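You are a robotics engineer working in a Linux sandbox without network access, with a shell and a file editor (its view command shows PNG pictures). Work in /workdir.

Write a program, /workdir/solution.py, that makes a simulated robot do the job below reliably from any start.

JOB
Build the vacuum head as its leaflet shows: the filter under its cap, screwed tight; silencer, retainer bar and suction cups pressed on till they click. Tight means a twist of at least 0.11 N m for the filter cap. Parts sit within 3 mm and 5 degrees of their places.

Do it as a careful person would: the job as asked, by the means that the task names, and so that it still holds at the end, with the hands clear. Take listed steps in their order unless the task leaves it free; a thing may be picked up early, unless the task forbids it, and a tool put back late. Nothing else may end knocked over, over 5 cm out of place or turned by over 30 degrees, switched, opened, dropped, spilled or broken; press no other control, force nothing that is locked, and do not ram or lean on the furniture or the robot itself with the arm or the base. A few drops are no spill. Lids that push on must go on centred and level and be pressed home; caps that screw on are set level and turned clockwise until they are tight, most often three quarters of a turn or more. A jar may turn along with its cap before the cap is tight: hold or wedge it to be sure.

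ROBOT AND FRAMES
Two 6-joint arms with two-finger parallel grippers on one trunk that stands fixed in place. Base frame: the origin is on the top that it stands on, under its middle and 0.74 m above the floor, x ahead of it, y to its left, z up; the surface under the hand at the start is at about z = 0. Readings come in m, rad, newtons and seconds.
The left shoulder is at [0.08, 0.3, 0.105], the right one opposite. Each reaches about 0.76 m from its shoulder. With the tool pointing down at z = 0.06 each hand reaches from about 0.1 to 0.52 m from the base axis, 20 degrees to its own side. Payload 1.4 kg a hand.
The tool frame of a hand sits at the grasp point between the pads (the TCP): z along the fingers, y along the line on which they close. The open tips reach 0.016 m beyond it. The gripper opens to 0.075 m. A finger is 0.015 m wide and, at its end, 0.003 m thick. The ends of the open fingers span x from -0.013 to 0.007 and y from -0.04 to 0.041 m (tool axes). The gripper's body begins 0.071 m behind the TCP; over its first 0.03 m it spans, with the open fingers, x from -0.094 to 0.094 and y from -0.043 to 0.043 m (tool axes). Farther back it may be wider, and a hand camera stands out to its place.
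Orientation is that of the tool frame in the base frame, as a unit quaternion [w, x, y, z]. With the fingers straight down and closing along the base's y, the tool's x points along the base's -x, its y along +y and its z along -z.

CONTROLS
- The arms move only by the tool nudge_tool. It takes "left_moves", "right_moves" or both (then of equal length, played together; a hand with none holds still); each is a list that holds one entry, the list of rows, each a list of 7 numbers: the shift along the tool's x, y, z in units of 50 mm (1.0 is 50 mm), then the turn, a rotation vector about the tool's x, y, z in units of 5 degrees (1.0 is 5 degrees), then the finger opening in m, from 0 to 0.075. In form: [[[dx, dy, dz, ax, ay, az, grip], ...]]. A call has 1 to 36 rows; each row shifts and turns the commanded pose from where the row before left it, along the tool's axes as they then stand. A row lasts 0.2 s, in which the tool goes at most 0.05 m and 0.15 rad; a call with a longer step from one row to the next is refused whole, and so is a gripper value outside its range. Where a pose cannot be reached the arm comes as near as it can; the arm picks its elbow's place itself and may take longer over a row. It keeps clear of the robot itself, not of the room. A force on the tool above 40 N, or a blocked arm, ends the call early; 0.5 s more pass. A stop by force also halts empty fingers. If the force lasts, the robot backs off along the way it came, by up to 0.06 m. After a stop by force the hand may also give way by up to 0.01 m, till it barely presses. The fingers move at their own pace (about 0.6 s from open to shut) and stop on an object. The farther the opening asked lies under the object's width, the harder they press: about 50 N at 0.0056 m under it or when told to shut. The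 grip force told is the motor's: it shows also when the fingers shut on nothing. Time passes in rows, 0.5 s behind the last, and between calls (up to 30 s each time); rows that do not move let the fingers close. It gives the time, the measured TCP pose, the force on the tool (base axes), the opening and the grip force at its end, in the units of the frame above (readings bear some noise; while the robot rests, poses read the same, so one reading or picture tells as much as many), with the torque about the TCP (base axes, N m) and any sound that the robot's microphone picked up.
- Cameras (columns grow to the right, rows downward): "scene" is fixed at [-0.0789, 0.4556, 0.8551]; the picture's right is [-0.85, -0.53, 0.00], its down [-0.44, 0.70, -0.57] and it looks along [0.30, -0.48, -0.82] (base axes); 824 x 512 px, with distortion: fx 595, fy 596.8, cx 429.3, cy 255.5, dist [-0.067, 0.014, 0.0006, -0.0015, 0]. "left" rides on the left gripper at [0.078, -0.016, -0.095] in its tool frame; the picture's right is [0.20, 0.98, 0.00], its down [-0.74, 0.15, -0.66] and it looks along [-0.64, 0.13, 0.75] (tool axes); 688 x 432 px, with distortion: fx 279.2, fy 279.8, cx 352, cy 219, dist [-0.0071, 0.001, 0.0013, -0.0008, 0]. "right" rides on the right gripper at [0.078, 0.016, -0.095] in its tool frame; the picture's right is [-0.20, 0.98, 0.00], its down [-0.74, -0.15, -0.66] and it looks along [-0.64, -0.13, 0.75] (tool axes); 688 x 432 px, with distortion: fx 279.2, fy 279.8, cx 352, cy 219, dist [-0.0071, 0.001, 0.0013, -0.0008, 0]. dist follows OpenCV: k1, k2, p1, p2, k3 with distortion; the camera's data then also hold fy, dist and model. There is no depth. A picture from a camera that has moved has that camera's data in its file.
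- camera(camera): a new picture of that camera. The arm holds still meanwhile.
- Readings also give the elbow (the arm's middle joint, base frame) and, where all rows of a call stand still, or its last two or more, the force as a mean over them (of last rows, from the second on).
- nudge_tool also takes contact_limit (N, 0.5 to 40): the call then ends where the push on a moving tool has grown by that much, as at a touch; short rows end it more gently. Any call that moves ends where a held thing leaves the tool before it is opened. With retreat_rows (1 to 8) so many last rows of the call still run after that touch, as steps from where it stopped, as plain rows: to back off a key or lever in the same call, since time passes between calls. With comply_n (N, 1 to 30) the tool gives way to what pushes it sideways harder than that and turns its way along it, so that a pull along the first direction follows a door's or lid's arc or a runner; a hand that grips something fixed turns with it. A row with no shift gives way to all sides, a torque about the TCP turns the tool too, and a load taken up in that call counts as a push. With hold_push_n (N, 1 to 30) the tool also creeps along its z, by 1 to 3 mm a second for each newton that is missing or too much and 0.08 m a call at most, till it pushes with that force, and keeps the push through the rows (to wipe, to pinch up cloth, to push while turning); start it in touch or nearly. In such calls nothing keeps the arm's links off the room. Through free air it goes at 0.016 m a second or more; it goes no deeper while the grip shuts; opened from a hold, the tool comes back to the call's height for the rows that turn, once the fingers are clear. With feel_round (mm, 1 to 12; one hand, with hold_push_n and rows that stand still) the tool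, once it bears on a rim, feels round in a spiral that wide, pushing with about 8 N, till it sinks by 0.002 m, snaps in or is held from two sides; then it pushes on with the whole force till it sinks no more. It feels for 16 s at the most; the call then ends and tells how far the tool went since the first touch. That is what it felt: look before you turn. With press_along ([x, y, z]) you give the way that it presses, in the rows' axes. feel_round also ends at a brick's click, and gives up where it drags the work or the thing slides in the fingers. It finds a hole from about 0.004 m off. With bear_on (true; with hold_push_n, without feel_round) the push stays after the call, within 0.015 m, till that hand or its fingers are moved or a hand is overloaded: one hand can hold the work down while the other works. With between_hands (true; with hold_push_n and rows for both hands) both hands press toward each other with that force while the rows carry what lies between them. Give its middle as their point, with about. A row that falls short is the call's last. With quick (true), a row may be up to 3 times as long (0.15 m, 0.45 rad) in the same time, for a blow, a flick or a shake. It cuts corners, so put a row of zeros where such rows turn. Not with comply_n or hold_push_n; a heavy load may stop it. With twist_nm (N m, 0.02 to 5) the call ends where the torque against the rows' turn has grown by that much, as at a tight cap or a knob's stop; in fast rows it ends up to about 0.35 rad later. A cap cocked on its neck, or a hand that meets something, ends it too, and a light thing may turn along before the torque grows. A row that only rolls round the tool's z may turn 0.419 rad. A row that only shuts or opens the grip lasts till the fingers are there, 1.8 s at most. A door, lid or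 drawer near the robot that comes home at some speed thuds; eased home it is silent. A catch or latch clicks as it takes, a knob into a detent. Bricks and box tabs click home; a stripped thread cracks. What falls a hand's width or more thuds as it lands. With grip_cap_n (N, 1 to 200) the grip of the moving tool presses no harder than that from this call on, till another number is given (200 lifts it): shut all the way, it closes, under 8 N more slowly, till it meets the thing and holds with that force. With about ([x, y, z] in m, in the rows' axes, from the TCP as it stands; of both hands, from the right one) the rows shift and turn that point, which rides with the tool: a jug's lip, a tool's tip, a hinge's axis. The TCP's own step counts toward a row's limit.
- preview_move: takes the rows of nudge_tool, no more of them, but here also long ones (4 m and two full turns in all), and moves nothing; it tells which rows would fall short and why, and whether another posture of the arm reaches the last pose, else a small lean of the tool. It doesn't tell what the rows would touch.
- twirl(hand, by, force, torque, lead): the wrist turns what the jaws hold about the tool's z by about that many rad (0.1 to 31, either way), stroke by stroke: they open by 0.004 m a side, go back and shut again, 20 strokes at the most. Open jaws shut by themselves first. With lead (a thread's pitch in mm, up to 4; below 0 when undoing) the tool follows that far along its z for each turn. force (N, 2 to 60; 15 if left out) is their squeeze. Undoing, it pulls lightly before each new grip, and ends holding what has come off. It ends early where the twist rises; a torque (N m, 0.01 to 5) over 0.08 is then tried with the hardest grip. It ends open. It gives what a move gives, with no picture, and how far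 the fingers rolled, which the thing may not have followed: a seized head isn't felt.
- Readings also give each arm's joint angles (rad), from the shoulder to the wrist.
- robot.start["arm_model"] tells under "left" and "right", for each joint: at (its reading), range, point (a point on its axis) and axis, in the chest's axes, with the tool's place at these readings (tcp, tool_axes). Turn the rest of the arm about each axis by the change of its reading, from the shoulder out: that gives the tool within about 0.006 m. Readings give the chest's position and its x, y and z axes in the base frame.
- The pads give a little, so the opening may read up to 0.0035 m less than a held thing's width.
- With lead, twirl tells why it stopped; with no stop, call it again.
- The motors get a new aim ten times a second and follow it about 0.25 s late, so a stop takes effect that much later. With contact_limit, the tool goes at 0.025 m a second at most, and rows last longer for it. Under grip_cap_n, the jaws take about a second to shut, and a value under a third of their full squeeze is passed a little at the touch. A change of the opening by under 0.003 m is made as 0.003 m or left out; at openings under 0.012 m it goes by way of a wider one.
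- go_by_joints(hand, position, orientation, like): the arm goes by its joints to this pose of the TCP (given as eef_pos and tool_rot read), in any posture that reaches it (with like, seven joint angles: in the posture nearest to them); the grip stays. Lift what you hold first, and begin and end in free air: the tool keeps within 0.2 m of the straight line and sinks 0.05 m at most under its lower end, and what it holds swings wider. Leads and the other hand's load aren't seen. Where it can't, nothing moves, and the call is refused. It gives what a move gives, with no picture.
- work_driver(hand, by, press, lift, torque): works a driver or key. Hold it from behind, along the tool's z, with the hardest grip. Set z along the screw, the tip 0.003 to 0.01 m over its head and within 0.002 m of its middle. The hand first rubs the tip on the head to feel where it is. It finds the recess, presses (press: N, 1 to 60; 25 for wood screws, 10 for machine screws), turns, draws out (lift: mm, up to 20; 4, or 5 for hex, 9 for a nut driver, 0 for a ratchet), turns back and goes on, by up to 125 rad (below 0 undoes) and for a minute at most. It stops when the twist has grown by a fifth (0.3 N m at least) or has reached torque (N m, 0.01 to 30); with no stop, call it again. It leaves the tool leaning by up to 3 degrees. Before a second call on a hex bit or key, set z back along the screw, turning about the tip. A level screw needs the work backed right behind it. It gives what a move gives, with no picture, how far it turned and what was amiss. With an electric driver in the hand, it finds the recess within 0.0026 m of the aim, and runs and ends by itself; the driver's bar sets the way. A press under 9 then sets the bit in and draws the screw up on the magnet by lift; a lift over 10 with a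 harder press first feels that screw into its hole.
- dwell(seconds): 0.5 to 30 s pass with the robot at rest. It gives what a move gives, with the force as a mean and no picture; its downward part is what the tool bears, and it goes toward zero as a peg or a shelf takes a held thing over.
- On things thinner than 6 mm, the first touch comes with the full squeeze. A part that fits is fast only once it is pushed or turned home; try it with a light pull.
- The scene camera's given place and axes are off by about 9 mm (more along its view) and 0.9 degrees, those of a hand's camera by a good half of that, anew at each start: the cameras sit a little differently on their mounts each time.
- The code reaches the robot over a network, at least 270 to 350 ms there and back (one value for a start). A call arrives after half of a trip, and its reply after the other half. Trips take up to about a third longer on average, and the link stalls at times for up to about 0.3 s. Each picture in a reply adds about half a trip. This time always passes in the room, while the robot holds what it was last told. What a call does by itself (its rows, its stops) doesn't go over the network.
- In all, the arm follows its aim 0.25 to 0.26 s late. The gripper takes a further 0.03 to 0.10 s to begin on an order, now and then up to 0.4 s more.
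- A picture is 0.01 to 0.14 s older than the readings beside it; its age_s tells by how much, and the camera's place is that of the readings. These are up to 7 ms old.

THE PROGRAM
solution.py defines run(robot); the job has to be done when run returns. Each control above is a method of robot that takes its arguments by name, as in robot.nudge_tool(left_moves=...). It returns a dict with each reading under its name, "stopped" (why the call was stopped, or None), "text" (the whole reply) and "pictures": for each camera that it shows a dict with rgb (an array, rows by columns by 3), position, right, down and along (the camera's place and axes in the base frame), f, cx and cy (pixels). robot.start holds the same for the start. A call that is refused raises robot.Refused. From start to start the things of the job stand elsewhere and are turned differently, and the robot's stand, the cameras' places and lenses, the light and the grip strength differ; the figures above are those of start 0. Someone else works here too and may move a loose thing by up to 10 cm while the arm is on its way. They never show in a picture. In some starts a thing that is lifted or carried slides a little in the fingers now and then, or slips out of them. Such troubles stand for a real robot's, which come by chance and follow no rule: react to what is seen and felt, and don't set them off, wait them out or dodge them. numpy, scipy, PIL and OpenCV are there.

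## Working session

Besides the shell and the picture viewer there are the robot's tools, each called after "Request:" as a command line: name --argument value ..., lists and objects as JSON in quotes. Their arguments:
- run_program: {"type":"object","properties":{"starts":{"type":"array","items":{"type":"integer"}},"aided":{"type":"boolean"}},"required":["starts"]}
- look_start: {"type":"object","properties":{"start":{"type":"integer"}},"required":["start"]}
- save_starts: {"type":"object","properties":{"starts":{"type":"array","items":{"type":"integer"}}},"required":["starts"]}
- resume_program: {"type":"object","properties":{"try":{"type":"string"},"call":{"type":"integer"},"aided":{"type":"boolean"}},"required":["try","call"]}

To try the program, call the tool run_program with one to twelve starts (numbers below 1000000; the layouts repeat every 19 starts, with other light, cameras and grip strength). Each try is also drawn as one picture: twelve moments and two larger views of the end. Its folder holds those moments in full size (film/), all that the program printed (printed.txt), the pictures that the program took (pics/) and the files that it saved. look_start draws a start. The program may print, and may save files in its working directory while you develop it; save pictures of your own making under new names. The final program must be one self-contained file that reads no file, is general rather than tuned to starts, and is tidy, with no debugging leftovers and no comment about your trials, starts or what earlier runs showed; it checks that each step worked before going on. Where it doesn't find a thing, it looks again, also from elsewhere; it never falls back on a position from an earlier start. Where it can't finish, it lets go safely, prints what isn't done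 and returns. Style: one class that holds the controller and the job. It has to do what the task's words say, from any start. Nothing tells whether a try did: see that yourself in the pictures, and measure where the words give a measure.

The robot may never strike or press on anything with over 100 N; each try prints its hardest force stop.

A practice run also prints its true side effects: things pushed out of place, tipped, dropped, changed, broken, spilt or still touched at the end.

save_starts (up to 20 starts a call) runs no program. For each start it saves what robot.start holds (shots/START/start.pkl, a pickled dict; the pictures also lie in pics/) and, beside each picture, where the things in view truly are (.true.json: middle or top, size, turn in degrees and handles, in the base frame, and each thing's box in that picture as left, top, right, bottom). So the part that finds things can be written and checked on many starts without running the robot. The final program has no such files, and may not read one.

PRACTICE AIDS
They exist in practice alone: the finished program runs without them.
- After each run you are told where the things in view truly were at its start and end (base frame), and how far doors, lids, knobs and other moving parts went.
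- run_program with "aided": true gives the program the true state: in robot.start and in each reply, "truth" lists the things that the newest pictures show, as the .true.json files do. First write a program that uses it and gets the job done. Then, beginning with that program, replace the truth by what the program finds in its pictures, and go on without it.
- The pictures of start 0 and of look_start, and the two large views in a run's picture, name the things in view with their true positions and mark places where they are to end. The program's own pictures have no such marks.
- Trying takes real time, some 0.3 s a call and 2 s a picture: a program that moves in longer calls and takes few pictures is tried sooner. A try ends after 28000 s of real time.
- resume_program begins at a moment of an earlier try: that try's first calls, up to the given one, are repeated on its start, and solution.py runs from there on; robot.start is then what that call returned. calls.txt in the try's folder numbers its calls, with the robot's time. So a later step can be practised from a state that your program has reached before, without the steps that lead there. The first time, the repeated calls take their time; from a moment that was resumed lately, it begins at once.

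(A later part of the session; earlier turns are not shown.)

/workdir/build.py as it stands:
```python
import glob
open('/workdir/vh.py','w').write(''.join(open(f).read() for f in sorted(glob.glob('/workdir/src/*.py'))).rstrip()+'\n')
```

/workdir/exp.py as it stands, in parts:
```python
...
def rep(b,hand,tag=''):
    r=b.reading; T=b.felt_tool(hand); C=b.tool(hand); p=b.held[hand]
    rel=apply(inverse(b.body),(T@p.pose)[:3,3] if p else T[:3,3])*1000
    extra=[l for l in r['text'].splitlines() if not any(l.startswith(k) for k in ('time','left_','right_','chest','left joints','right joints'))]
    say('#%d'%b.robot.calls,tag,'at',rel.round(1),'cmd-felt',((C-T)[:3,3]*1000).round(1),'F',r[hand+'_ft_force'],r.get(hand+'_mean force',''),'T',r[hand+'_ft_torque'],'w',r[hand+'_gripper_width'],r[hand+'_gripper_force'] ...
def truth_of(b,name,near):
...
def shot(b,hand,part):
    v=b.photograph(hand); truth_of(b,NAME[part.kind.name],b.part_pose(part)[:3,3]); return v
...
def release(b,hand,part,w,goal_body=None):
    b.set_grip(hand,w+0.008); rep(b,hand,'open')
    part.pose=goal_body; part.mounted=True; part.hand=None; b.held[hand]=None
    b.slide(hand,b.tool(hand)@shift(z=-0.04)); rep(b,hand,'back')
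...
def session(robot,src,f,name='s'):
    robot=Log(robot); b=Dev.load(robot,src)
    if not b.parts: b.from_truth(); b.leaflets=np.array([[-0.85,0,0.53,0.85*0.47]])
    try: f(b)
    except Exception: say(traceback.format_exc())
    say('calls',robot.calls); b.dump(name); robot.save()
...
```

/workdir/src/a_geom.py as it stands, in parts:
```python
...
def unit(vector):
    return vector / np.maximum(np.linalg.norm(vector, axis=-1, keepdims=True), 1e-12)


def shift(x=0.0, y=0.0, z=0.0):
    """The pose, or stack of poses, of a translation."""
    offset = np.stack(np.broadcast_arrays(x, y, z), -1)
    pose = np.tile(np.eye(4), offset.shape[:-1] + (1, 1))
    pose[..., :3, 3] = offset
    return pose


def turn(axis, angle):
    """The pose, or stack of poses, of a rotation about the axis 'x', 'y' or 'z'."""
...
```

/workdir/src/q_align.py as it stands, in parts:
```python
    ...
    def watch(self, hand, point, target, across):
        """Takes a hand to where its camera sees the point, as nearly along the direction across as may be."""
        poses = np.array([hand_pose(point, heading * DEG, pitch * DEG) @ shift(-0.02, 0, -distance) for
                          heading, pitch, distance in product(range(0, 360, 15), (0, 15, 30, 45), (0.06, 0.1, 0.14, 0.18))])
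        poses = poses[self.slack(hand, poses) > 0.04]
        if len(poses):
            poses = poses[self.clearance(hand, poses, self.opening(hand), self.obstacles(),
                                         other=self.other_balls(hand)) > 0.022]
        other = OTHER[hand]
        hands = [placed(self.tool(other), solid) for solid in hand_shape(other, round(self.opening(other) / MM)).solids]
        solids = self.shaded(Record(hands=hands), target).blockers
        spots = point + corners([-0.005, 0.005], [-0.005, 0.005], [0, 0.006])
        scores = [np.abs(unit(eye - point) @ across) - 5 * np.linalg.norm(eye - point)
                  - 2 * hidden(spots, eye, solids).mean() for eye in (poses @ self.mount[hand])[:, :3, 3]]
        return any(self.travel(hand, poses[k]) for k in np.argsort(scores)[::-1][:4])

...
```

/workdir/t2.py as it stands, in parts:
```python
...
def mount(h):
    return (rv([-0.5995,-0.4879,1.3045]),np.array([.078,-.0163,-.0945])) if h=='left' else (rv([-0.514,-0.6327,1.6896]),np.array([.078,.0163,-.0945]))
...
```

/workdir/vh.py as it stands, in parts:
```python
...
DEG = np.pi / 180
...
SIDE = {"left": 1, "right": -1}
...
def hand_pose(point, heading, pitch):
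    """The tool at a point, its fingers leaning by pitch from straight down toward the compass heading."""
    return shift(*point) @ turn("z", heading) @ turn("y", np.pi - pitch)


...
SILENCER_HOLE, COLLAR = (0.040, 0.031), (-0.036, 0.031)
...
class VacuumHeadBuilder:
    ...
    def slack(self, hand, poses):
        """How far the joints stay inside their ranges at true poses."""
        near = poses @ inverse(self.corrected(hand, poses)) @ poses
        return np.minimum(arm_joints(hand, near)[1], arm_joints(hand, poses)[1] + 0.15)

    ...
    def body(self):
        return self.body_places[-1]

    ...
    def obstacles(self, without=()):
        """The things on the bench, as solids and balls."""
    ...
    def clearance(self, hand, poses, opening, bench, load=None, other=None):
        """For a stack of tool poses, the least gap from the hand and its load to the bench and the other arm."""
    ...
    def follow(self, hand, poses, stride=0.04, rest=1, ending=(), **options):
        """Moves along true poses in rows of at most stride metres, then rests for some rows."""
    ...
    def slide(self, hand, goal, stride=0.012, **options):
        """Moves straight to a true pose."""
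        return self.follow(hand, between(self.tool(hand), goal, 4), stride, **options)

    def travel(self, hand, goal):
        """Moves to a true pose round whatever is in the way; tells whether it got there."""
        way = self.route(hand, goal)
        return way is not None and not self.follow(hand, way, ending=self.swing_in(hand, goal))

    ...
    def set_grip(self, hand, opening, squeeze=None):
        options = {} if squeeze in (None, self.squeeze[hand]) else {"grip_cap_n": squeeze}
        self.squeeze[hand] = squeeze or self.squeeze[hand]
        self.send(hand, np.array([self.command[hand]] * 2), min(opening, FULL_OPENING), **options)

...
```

```bash
cd /workdir; cat runs/012*/out.txt | sed 's/| None \[\]//; s/cmd-felt//'
```

```text
#141 eased at [-36.8  30.2  73.5]  [ 1.7  0.4 -2.3] F [-0.9, 1.2, 1.6]  T [-0.12, -0.03, 0.0] w 0.0329 23.3 t 275.3 
range [-55.  20.]
#142 turn 20 at [-37.6  30.   73.5]  [ 2.5  0.5 -2.3] F [-1.4, 1.0, 1.9] [-0.78, 1.25, 1.84] T [0.02, -0.03, 0.02] w 0.0329 23.4 t 277.6 
#143 turn 40 at [-38.6  30.8  73.6]  [ 3.3 -0.6 -2.4] F [0.4, 0.8, 1.2] [-0.61, 1.31, 1.61] T [0.0, 0.05, 0.01] w 0.0329 23.3 t 279.9 
   truth filter cap [-35.5  31.5  90. ] {'centre': [0.282, 0.043, 0.09], 'yaw': -97.0, 'tilt': 0, 'foot_top_z': [0.07, 0.111]}
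#146 back at [-35.6  32.1  72. ]  [ 0.4 -0.3 -0.8] F [0.1, 0.3, 1.0]  T [0.0, -0.02, 0.02] w 0.0448 0.0 t 285.0 
#147 shut at [-35.2  32.4  71.8]  [ 0.1 -0.7 -0.7] F [0.6, -0.8, -0.2] [0.41, -0.14, 0.26] T [0.01, -0.01, -0.04] w 0.0326 22.8 t 286.9 
#148 turn 60 at [-35.7  31.5  71.4]  [ 0.7 -0.3 -1.2] F [-1.3, 1.5, -0.1] [-1.17, 0.95, 0.69] T [-0.03, 0.04, 0.05] w 0.0326 23.1 t 289.1 
#149 turn 80 at [-36.   31.8  71.6]  [ 1.1 -0.9 -1.5] F [-1.4, 0.0, 0.4] [-0.32, 0.39, 0.35] T [0.11, 0.1, 0.01] w 0.0326 23.1 t 291.4 
#150 turn 100 at [-37.1  31.4  71.7]  [ 1.9 -1.  -1.5] F [0.5, -0.3, 1.0] [-0.36, 0.26, 1.21] T [0.04, 0.01, 0.01] w 0.0326 23.1 t 293.7 
   truth filter cap [-35.5  31.5  90. ] {'centre': [0.282, 0.043, 0.09], 'yaw': -156.0, 'tilt': 0, 'foot_top_z': [0.069, 0.11]}
#153 back at [-35.3  32.6  70.6]  [ 0.  -0.8 -0.4] F [0.1, 0.3, 0.5]  T [-0.01, 0.02, 0.04] w 0.0448 0.0 t 298.5 
#154 shut at [-35.3  33.1  70.2]  [ 0.1 -1.3 -0.1] F [-1.5, 0.8, 0.6] [-0.1, 0.29, 0.29] T [-0.05, -0.11, -0.01] w 0.0326 23.7 t 300.2 
#155 turn 120 at [-35.   32.8  70.1]  [ 0.2 -1.3 -1. ] F [0.5, -0.6, 1.4] [0.84, 0.47, 2.06] T [0.12, 0.22, 0.02] w 0.0326 23.7 t 302.4 
#156 turn 140 at [-35.6  31.6  70.1]  [ 0.7 -0.8 -1. ] F [-1.3, 1.0, -0.1] [-1.28, 0.66, 0.19] T [0.13, 0.13, -0.03] w 0.0326 23.3 t 304.7 
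#157 turn 160 at [-36.2  31.8  70.3]  [ 1.1 -1.3 -1.1] F [-1.5, 1.3, 0.4] [-1.7, 0.8, 0.24] T [0.05, 0.02, 0.02] w 0.0326 23.2 t 307.0 
   truth filter cap [-35.5  31.5  90. ] {'centre': [0.282, 0.043, 0.09], 'yaw': 147.0, 'tilt': 0, 'foot_top_z': [0.069, 0.11]}
#160 back at [-34.7  32.1  69.7]  [-0.5 -0.3 -0.6] F [1.4, -0.6, 0.7]  T [0.01, 0.01, -0.04] w 0.0455 0.1 t 311.8 
#161 shut at [-34.9  32.9  69.3]  [-0.3 -1.  -0.2] F [-2.2, 0.3, 0.1] [-0.87, 0.37, 0.11] T [-0.11, -0.29, 0.03] w 0.0326 23.1 t 313.9 
#162 turn 180 at [-34.8  32.8  69.1]  [-0.1 -1.3 -1. ] F [-0.3, 2.3, 0.2] [-1.8, 1.05, 0.03] T [-0.03, 0.02, 0.0] w 0.0326 23.4 t 316.1 
#163 turn 200 at [-35.7  32.   69. ]  [ 0.7 -1.1 -0.8] F [-1.6, 1.3, 0.1] [-1.85, 0.94, -0.14] T [-0.04, -0.17, 0.02] w 0.0326 23.3 t 318.4 
#164 turn 220 at [-36.2  31.6  69.3]  [ 1.1 -1.1 -1.2] F [-1.2, 1.4, 0.7] [-1.81, 1.62, 0.01] T [-0.06, 0.13, 0.0] w 0.0326 23.4 t 320.7 
   truth filter cap [-35.5  31.5  89. ] {'centre': [0.282, 0.043, 0.089], 'yaw': 88.0, 'tilt': 0, 'foot_top_z': [0.069, 0.11]}
#167 back at [-34.5  32.3  69. ]  [-0.6 -0.5 -0.9] F [0.2, -0.7, 0.4]  T [0.0, 0.0, 0.01] w 0.0455 0.0 t 325.5 
#168 shut at [-35.7  32.6  68.5]  [ 0.6 -0.8 -0.4] F [2.3, -1.0, 2.5] [0.9, -0.31, 1.03] T [0.13, 0.25, 0.05] w 0.0322 23.6 t 327.4 
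#169 turn 240 at [-35.   32.6  68.5]  [ 0.2 -1.2 -1.4] F [0.7, -0.4, 2.2] [0.86, 0.34, 1.51] T [0.14, 0.33, -0.03] w 0.0322 24.2 t 329.7 
#170 turn 260 at [-35.8  31.9  68.5]  [ 0.8 -1.1 -1.4] F [-0.1, 0.2, 0.6] [-0.33, 0.42, 0.12] T [0.17, 0.17, 0.0] w 0.0322 23.3 t 331.9 
#171 turn 280 at [-36.1  32.   68.6]  [ 0.8 -1.6 -1.4] F [-0.5, -0.2, 2.3] [-0.44, 0.27, 1.37] T [0.05, 0.0, 0.0] w 0.0322 23.5 t 334.2 
   truth filter cap [-35.5  31.5  89. ] {'centre': [0.282, 0.043, 0.089], 'yaw': 29.0, 'tilt': 0, 'foot_top_z': [0.069, 0.11]}
#174 back at [-34.2  33.5  67.2]  [-0.8 -1.7 -0. ] F [2.1, -0.8, 0.4]  T [0.03, 0.0, -0.01] w 0.0451 0.0 t 339.1 
#175 shut at [-35.   33.6  67.3]  [-0.2 -1.7 -0.2] F [1.6, -0.4, 2.8] [0.35, 0.57, 1.38] T [0.17, 0.06, -0.02] w 0.0322 24.1 t 341.1 
calls 175
```

```bash
cd /workdir; python3 - <<'EOF'
p='/workdir/src/q_align.py'; s=open(p).read()
a=s.index('        poses = np.array([hand_pose(point, heading'); b=s.index('        poses = poses[self.slack')
s=s[:a]+'''        sights = [self.mount[hand][:3, 3] + distance * unit(np.array(way)) for distance in (0.13, 0.17, 0.22, 0.28)
                  for way in ((-0.3, 0.13 * SIDE[hand], 1), (-0.6, 0.13 * SIDE[hand], 1))]
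        poses = np.array([hand_pose(point, heading * DEG, pitch * DEG) @ shift(*-sight)
                          for heading, pitch, sight in product(range(0, 360, 15), (-10, 5, 20, 35, 50), sights)])
'''+s[b:]
open(p,'w').write(s)
EOF
python3 build.py
cat > solution.py <<'EOF'
import sys; sys.path.insert(0,'/workdir')
from exp import *
def f(b):
    h='left'; p=b.held[h]
    release(b,h,p,0.04,shift(*COLLAR,0.069))
    C=b.body@shift(*COLLAR); ang=np.arange(-180,181,5)*DEG; bestr=None
    for tilt in (0,10,20,30):
        rel=hand_pose((0,0,0.097),0,tilt*DEG)@shift(0.001,0,-0.003); T=C@turn('z',ang)@rel; ok=(b.slack(h,T)>0.03)&(b.clearance(h,T,0.045,b.obstacles([p]))>0.004)
        runs=np.flatnonzero(np.diff(np.r_[0,ok,0])).reshape(-1,2); r=runs[np.diff(runs).argmax()]; say(tilt,np.degrees(ang[[r[0],r[1]-1]]))
        if tilt==10: lo,hi,R=r[0],r[1]-1,rel
    rel=R; b.set_grip(h,0.045); assert b.travel(h,C@turn('z',ang[hi])@rel@shift(z=-0.035)); b.slide(h,C@turn('z',ang[hi])@rel); at=hi; total=280
    for stroke in range(8):
        b.set_grip(h,0,25); rep(b,h,'shut')
        while at-6>=lo:
            T=C@turn('z',ang[np.arange(at-1,at-7,-1)])@rel; at-=6; total+=30
            s=b.follow(h,T,0.016,rest=2); rep(b,h,'turn %d'%total)
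            if abs(b.reading[h+'_ft_torque'][2])>0.15: shot(b,h,p); b.high=getattr(b,'high',0)+1
            if getattr(b,'high',0)>5 or s: return
        shot(b,h,p)
        b.set_grip(h,0.045); b.follow(h,C@turn('z',ang[at:hi+1])@rel,0.022); at=hi; rel=shift(z=-0.0005)@rel
def run(robot): session(robot,'012_start0/s',f)
EOF
```

```text
(no output)
```

Request:
resume_program --try "012_start0" --call 175 --aided true

```text
start 0: the program ran to its end; ended at 482 s after 61 calls; force stops 0; side effects: head cap is still touched; picture: runs/013_start0/film.png
truly, at the start (base frame, m): vacuum head body middle [0.314, 0.008, 0.039], turned -6.0 degrees; cup stem middle [0.156, 0.168, 0.027], turned -162.0 degrees; cup stem middle [0.264, 0.373, 0.027], turned -146.0 degrees; cup stem middle [0.209, 0.141, 0.027], turned 53.0 degrees; air filter middle [0.166, -0.107, 0.017], turned 59.0 degrees; retainer bar middle [0.275, 0.26, 0.02], turned -90.0 degrees; suction cup middle [0.246, -0.334, 0.012], turned 97.0 degrees; suction cup middle [0.293, -0.102, 0.012], turned -73.0 degrees; suction cup middle [0.221, -0.22, 0.02], turned -141.0 degrees; suction cup middle [0.274, -0.203, 0.02], turned 91.0 degrees; filter cap middle [0.321, -0.252, 0.022], turned -3.0 degrees; silencer middle [0.354, -0.19, 0.01], turned -161.0 degrees; stem board middle [0.24, 0.26, 0.013], turned -90.0 degrees; box leaflet middle [0.571, -0.412, 0.133], turned -90.0 degrees; cup board middle [0.24, -0.22, 0.01], turned -90.0 degrees; backup pack leaflet middle [0.571, 0.452, 0.133], turned -90.0 degrees
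truly, at the end (base frame, m): vacuum head body middle [0.314, 0.008, 0.039], turned -6.0 degrees; cup stem middle [0.264, 0.373, 0.027], turned -146.0 degrees; cup stem middle [0.33, 0.185, 0.027], turned 172.0 degrees; retainer bar middle [0.275, 0.26, 0.02], turned -90.0 degrees; suction cup middle [0.246, -0.334, 0.012], turned 97.0 degrees; suction cup middle [0.293, -0.102, 0.012], turned -73.0 degrees; suction cup middle [0.221, -0.22, 0.02], turned -141.0 degrees; suction cup middle [0.274, -0.203, 0.02], turned 91.0 degrees; filter cap middle [0.282, 0.043, 0.086], turned -60.0 degrees; silencer middle [0.354, -0.19, 0.01], turned -161.0 degrees; teal t-shirt middle [0.315, -0.481, 0.011], its own corners (two of the hem, then the upper outer ends) [[0.435, -0.457, 0.013], [0.433, -0.522, 0.009], [0.347, -0.551, 0.009], [0.348, -0.408, 0.011]], the middle of its top edge [0.44, -0.478, 0.008], 28% lying open; stem board middle [0.24, 0.26, 0.013], turned -90.0 degrees; cup board middle [0.24, -0.22, 0.01], turned -90.0 degrees; vacuum head leaflet middle [0.571, 0.02, 0.133], turned -90.0 degrees; box leaflet middle [0.571, -0.412, 0.133], turned -90.0 degrees
```

```bash
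cd /workdir; cat runs/013*/out.txt | sed 's/| None \[\]//; s/cmd-felt//'
```

```text
#176 open at [-34.7  33.7  67.6]  [-0.5 -1.9 -0.5] F [0.9, -0.3, 1.0] [0.45, -0.08, 0.75] T [0.01, 0.02, 0.01] w 0.0485 0.1 t 342.6 
#177 back at [-32.1  45.6 146.1]  [-1.1 -0.6  0.1] F [0.6, -0.7, -0.3]  T [0.0, 0.0, -0.01] w 0.0485 0.1 t 344.4 
0 [-165.   75.]
10 [-160.   70.]
20 [-155.   65.]
30 [-150.   55.]
#181 shut at [-36.2  30.5 100.3]  [-0.4 -0.9 -0.5] F [1.0, -0.7, 0.2] [-0.3, 0.01, -0.01] T [0.01, 0.05, -0.01] w 0.0329 23.8 t 352.2 
#182 turn 310 at [-36.6  31.2 100.3]  [-0.6 -1.1 -0.5] F [-1.0, 1.7, 0.0] [-2.01, 0.92, -0.13] T [-0.2, -0.18, 0.05] w 0.0329 23.7 t 354.7 
#183 turn 340 at [-37.5  32.1 100. ]  [-0.  -1.4 -0.2] F [0.8, -1.1, 1.1] [1.01, -1.28, 1.59] T [0.22, 0.07, 0.04] w 0.0329 23.9 t 357.2 
#184 turn 370 at [-37.7  33.2 100. ]  [ 0.2 -1.7 -0.2] F [1.0, -1.1, 2.6] [0.23, -1.46, 1.58] T [0.05, 0.02, 0.03] w 0.0329 23.1 t 359.7 
#185 turn 400 at [-37.6  33.8  99.9]  [ 0.5 -1.6 -0.1] F [-1.1, 0.7, 0.1] [-0.75, -0.37, 0.07] T [-0.02, -0.05, 0.04] w 0.0329 24.0 t 362.1 
#186 turn 430 at [-36.3  34.6  99.6]  [-0.1 -2.1  0.2] F [-1.2, 0.5, -0.4] [-0.95, -0.6, 1.2] T [0.0, -0.04, 0.02] w 0.0329 23.8 t 364.6 
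#187 turn 460 at [-35.4  34.5  99.5]  [-0.3 -2.1  0.3] F [1.0, 0.0, 0.8] [-0.44, -0.62, 1.93] T [-0.06, 0.0, 0.03] w 0.0329 23.3 t 367.0 
#188 turn 490 at [-34.9  33.6  99.4]  [-0.1 -1.7  0.4] F [1.1, -0.6, -0.4] [0.44, 0.16, 0.06] T [0.04, 0.01, 0.03] w 0.0329 23.0 t 369.5 
   truth filter cap [-35.5  31.5  88. ] {'centre': [0.282, 0.043, 0.088], 'yaw': 179.0, 'tilt': 0, 'foot_top_z': [0.068, 0.109]}
#192 shut at [-36.3  30.6 100.4]  [-0.3 -1.  -0.6] F [-1.6, 1.2, 0.2] [-0.76, 0.48, 0.05] T [-0.24, -0.2, 0.05] w 0.0329 23.8 t 380.8 
#193 turn 520 at [-36.7  31.2 100. ]  [-0.6 -1.2 -0.7] F [-1.4, 1.6, -0.1] [-2.15, 1.78, 0.2] T [-0.24, -0.19, 0.0] w 0.0329 23.8 t 383.3 
#194 turn 550 at [-37.9  31.7  99.9]  [ 0.3 -1.  -0.6] F [0.5, -0.1, -0.1] [-0.37, -0.72, 0.33] T [-0.2, -0.03, 0.03] w 0.0329 23.6 t 385.8 
#195 turn 580 at [-37.6  33.3  99.6]  [ 0.1 -1.8 -0.3] F [-1.8, -0.3, -0.7] [-1.7, 0.41, 0.09] T [-0.07, 0.0, 0.03] w 0.0329 24.4 t 388.2 
#196 turn 610 at [-37.3  34.   99.7]  [ 0.2 -1.8 -0.4] F [-0.5, -1.4, 0.3] [-1.12, -0.15, -0.11] T [-0.03, 0.01, -0.01] w 0.0329 24.0 t 390.7 
#197 turn 640 at [-36.7  34.1  99.5]  [ 0.3 -1.6 -0.2] F [-1.9, 1.3, 0.2] [-1.88, 1.22, -0.03] T [-0.14, -0.36, 0.04] w 0.0329 23.7 t 393.2 
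#198 turn 670 at [-35.7  34.3  99.2]  [ 0.1 -1.9  0. ] F [0.6, 0.1, 1.7] [-0.99, 0.3, 0.4] T [0.04, 0.01, 0.05] w 0.0329 23.8 t 395.6 
#199 turn 700 at [-34.5  33.8  99.2]  [-0.5 -1.8  0.1] F [-0.9, 2.6, -0.1] [-1.92, 2.17, -0.15] T [-0.37, -0.21, 0.01] w 0.0329 23.9 t 398.1 
   truth filter cap [-35.5  31.5  87. ] {'centre': [0.282, 0.043, 0.087], 'yaw': -30.0, 'tilt': 0, 'foot_top_z': [0.067, 0.108]}
#203 shut at [-36.3  31.   99.6]  [-0.3 -1.4 -0.3] F [-0.9, 0.3, 0.3] [-0.57, 0.63, 0.0] T [-0.23, -0.21, 0.0] w 0.0329 24.3 t 409.3 
#204 turn 730 at [-36.6  31.4  99.3]  [-0.7 -1.3 -0.5] F [-1.6, 0.1, -0.3] [-1.63, 1.11, -0.18] T [-0.31, -0.23, 0.06] w 0.0329 24.1 t 411.7 
#205 turn 760 at [-37.3  31.6  99.2]  [-0.3 -0.9 -0.4] F [0.8, -1.0, 0.3] [-0.44, -0.83, 0.4] T [-0.02, -0.02, 0.04] w 0.0329 24.1 t 414.2 
#206 turn 790 at [-37.3  32.8  99.1]  [-0.2 -1.3 -0.3] F [-0.7, 0.4, -0.4] [-0.5, -0.35, -0.14] T [0.06, 0.0, 0.01] w 0.0329 24.1 t 416.6 
#207 turn 820 at [-37.   33.3  98.9]  [-0.1 -1.2 -0.1] F [-1.4, 1.1, -0.1] [-1.53, 0.68, -0.2] T [0.0, 0.01, 0.02] w 0.0329 23.7 t 419.1 
#208 turn 850 at [-36.6  33.7  98.8]  [ 0.2 -1.3 -0. ] F [0.9, -1.6, 1.3] [-0.02, -1.05, 1.26] T [0.11, 0.1, 0.0] w 0.0329 24.0 t 421.6 
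#209 turn 880 at [-35.8  34.   98.8]  [ 0.2 -1.6 -0. ] F [0.6, -1.5, -0.2] [-0.65, -0.8, 0.2] T [0.03, 0.02, 0.02] w 0.0329 23.8 t 424.0 
#210 turn 910 at [-34.9  33.4  98.7]  [-0.1 -1.4  0.1] F [-1.7, 0.9, 0.1] [-0.73, 0.6, 0.02] T [-0.32, -0.22, 0.06] w 0.0329 23.9 t 426.5 
   truth filter cap [-35.5  31.5  87. ] {'centre': [0.282, 0.043, 0.087], 'yaw': 120.0, 'tilt': 0, 'foot_top_z': [0.066, 0.107]}
#214 shut at [-35.8  31.8  99.3]  [-0.9 -2.1 -0.5] F [-1.7, 1.4, -0.3] [0.4, -0.24, 0.48] T [-0.03, -0.01, -0.02] w 0.0329 24.2 t 437.8 
#215 turn 940 at [-35.9  31.9  99.3]  [-1.4 -1.8 -1. ] F [-0.6, 0.2, -0.1] [-0.23, -0.48, 0.37] T [0.02, -0.01, 0.02] w 0.0329 23.8 t 440.2 
#216 turn 970 at [-37.3  31.7  99. ]  [-0.3 -0.9 -0.7] F [0.6, -0.7, 3.4] [1.27, -1.44, 3.39] T [0.19, 0.14, 0.02] w 0.0329 23.9 t 442.7 
#217 turn 1000 at [-37.1  32.   99. ]  [-0.4 -0.5 -0.7] F [0.6, -0.7, 4.4] [0.69, -1.63, 3.93] T [0.2, 0.04, 0.03] w 0.0329 24.3 t 445.2 
#218 turn 1030 at [-36.8  33.   99.1]  [-0.3 -0.8 -0.8] F [-0.6, -1.4, 0.0] [-0.59, -0.66, 0.95] T [0.0, 0.0, 0.05] w 0.0329 23.8 t 447.6 
#219 turn 1060 at [-36.1  33.7  98.9]  [-0.3 -1.2 -0.7] F [-1.6, -0.8, -0.5] [-1.55, 0.0, 0.16] T [-0.01, -0.02, 0.03] w 0.0329 24.0 t 450.1 
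#220 turn 1090 at [-36.1  33.5  98.8]  [ 0.6 -1.1 -0.5] F [-1.1, 1.0, 0.4] [-0.63, -0.67, 1.03] T [-0.04, -0.04, 0.11] w 0.0329 23.6 t 452.6 
#221 turn 1120 at [-35.6  33.6  98.7]  [ 0.6 -1.7 -0.5] F [0.9, -1.3, 2.1] [0.34, -1.26, 1.49] T [0.07, 0.06, 0.34] w 0.0329 23.5 t 455.0 
   truth filter cap [-35.5  31.5  86. ] {'centre': [0.282, 0.043, 0.086], 'yaw': -60.0, 'tilt': 0, 'foot_top_z': [0.065, 0.106]}
   truth filter cap [-35.5  31.5  86. ] {'centre': [0.282, 0.043, 0.086], 'yaw': -60.0, 'tilt': 0, 'foot_top_z': [0.065, 0.106]}
#226 shut at [-36.2  31.3  98.7]  [-0.4 -1.7 -0.5] F [-0.9, 1.9, 0.6] [-0.59, 0.72, -0.04] T [-0.11, -0.17, 0.07] w 0.0329 23.3 t 466.9 
#227 turn 1150 at [-36.6  31.3  98.7]  [-0.6 -1.2 -0.9] F [-0.9, -0.6, 0.2] [0.72, -0.61, 2.68] T [0.06, 0.04, 0.36] w 0.0329 22.7 t 469.3 
   truth filter cap [-35.5  31.5  86. ] {'centre': [0.282, 0.043, 0.086], 'yaw': -60.0, 'tilt': 0, 'foot_top_z': [0.065, 0.106]}
#229 turn 1180 at [-35.3  31.3  98.6]  [-2.2 -0.4 -0.8] F [-0.4, 1.1, 1.6] [0.26, 0.58, 2.0] T [-0.21, 0.06, 0.39] w 0.0329 26.8 t 472.3 
   truth filter cap [-35.5  31.5  86. ] {'centre': [0.282, 0.043, 0.086], 'yaw': -60.0, 'tilt': 0, 'foot_top_z': [0.065, 0.106]}
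#231 turn 1210 at [-34.7  30.7  98.7]  [-2.7  1.1 -0.9] F [0.2, -1.0, 2.0] [1.1, -1.93, 1.88] T [0.12, 0.01, 0.37] w 0.0329 23.0 t 475.3 
   truth filter cap [-35.5  31.5  86. ] {'centre': [0.282, 0.043, 0.086], 'yaw': -60.0, 'tilt': 0, 'foot_top_z': [0.065, 0.106]}
#233 turn 1240 at [-36.1  30.7  98.9]  [-0.8  1.6 -1.1] F [0.0, -2.0, 0.7] [0.08, -2.0, 0.78] T [0.12, -0.1, 0.46] w 0.0329 22.9 t 478.3 
   truth filter cap [-35.5  31.5  86. ] {'centre': [0.282, 0.043, 0.086], 'yaw': -60.0, 'tilt': 0, 'foot_top_z': [0.065, 0.106]}
#235 turn 1270 at [-36.6  33.7  98.2]  [ 0.3 -1.3 -0.5] F [-1.5, 0.8, 0.2] [-1.44, 0.53, 0.2] T [0.02, -0.11, 0.35] w 0.0329 22.9 t 481.2 
   truth filter cap [-35.5  31.5  86. ] {'centre': [0.282, 0.043, 0.086], 'yaw': -60.0, 'tilt': 0, 'foot_top_z': [0.065, 0.106]}
calls 236
```

```bash
cd /workdir; ls; wc -l src/*.py *.py
```

```text
__pycache__
ba.py
build.py
dev.py
exp.py
harness.py
kin.py
mont.py
pics
runs
shots
solution.py
src
start0
survey.txt
t1.py
t10.py
t11.py
t12.py
t13.py
t14.py
t15.py
t2.py
t3.py
t4.py
t5.py
t6.py
t7.py
t8.py
t9.py
tmp
vh.py
vis0.py
   189 src/a_geom.py
   158 src/b_vision.py
    92 src/c_hand.py
    73 src/d_body.py
   118 src/e_parts.py
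   320 src/m_ctrl.py
    59 src/n_survey.py
    28 src/p_plan.py
    64 src/q_align.py
   114 ba.py
     2 build.py
    23 dev.py
   129 exp.py
    62 harness.py
    53 kin.py
    15 mont.py
    21 solution.py
    16 t1.py
    51 t10.py
    15 t11.py
    10 t12.py
     9 t13.py
     6 t14.py
     7 t15.py
    28 t2.py
    23 t3.py
    27 t4.py
    23 t5.py
    57 t6.py
    12 t7.py
    35 t8.py
     5 t9.py
  1100 vh.py
    27 vis0.py
  2971 total
```

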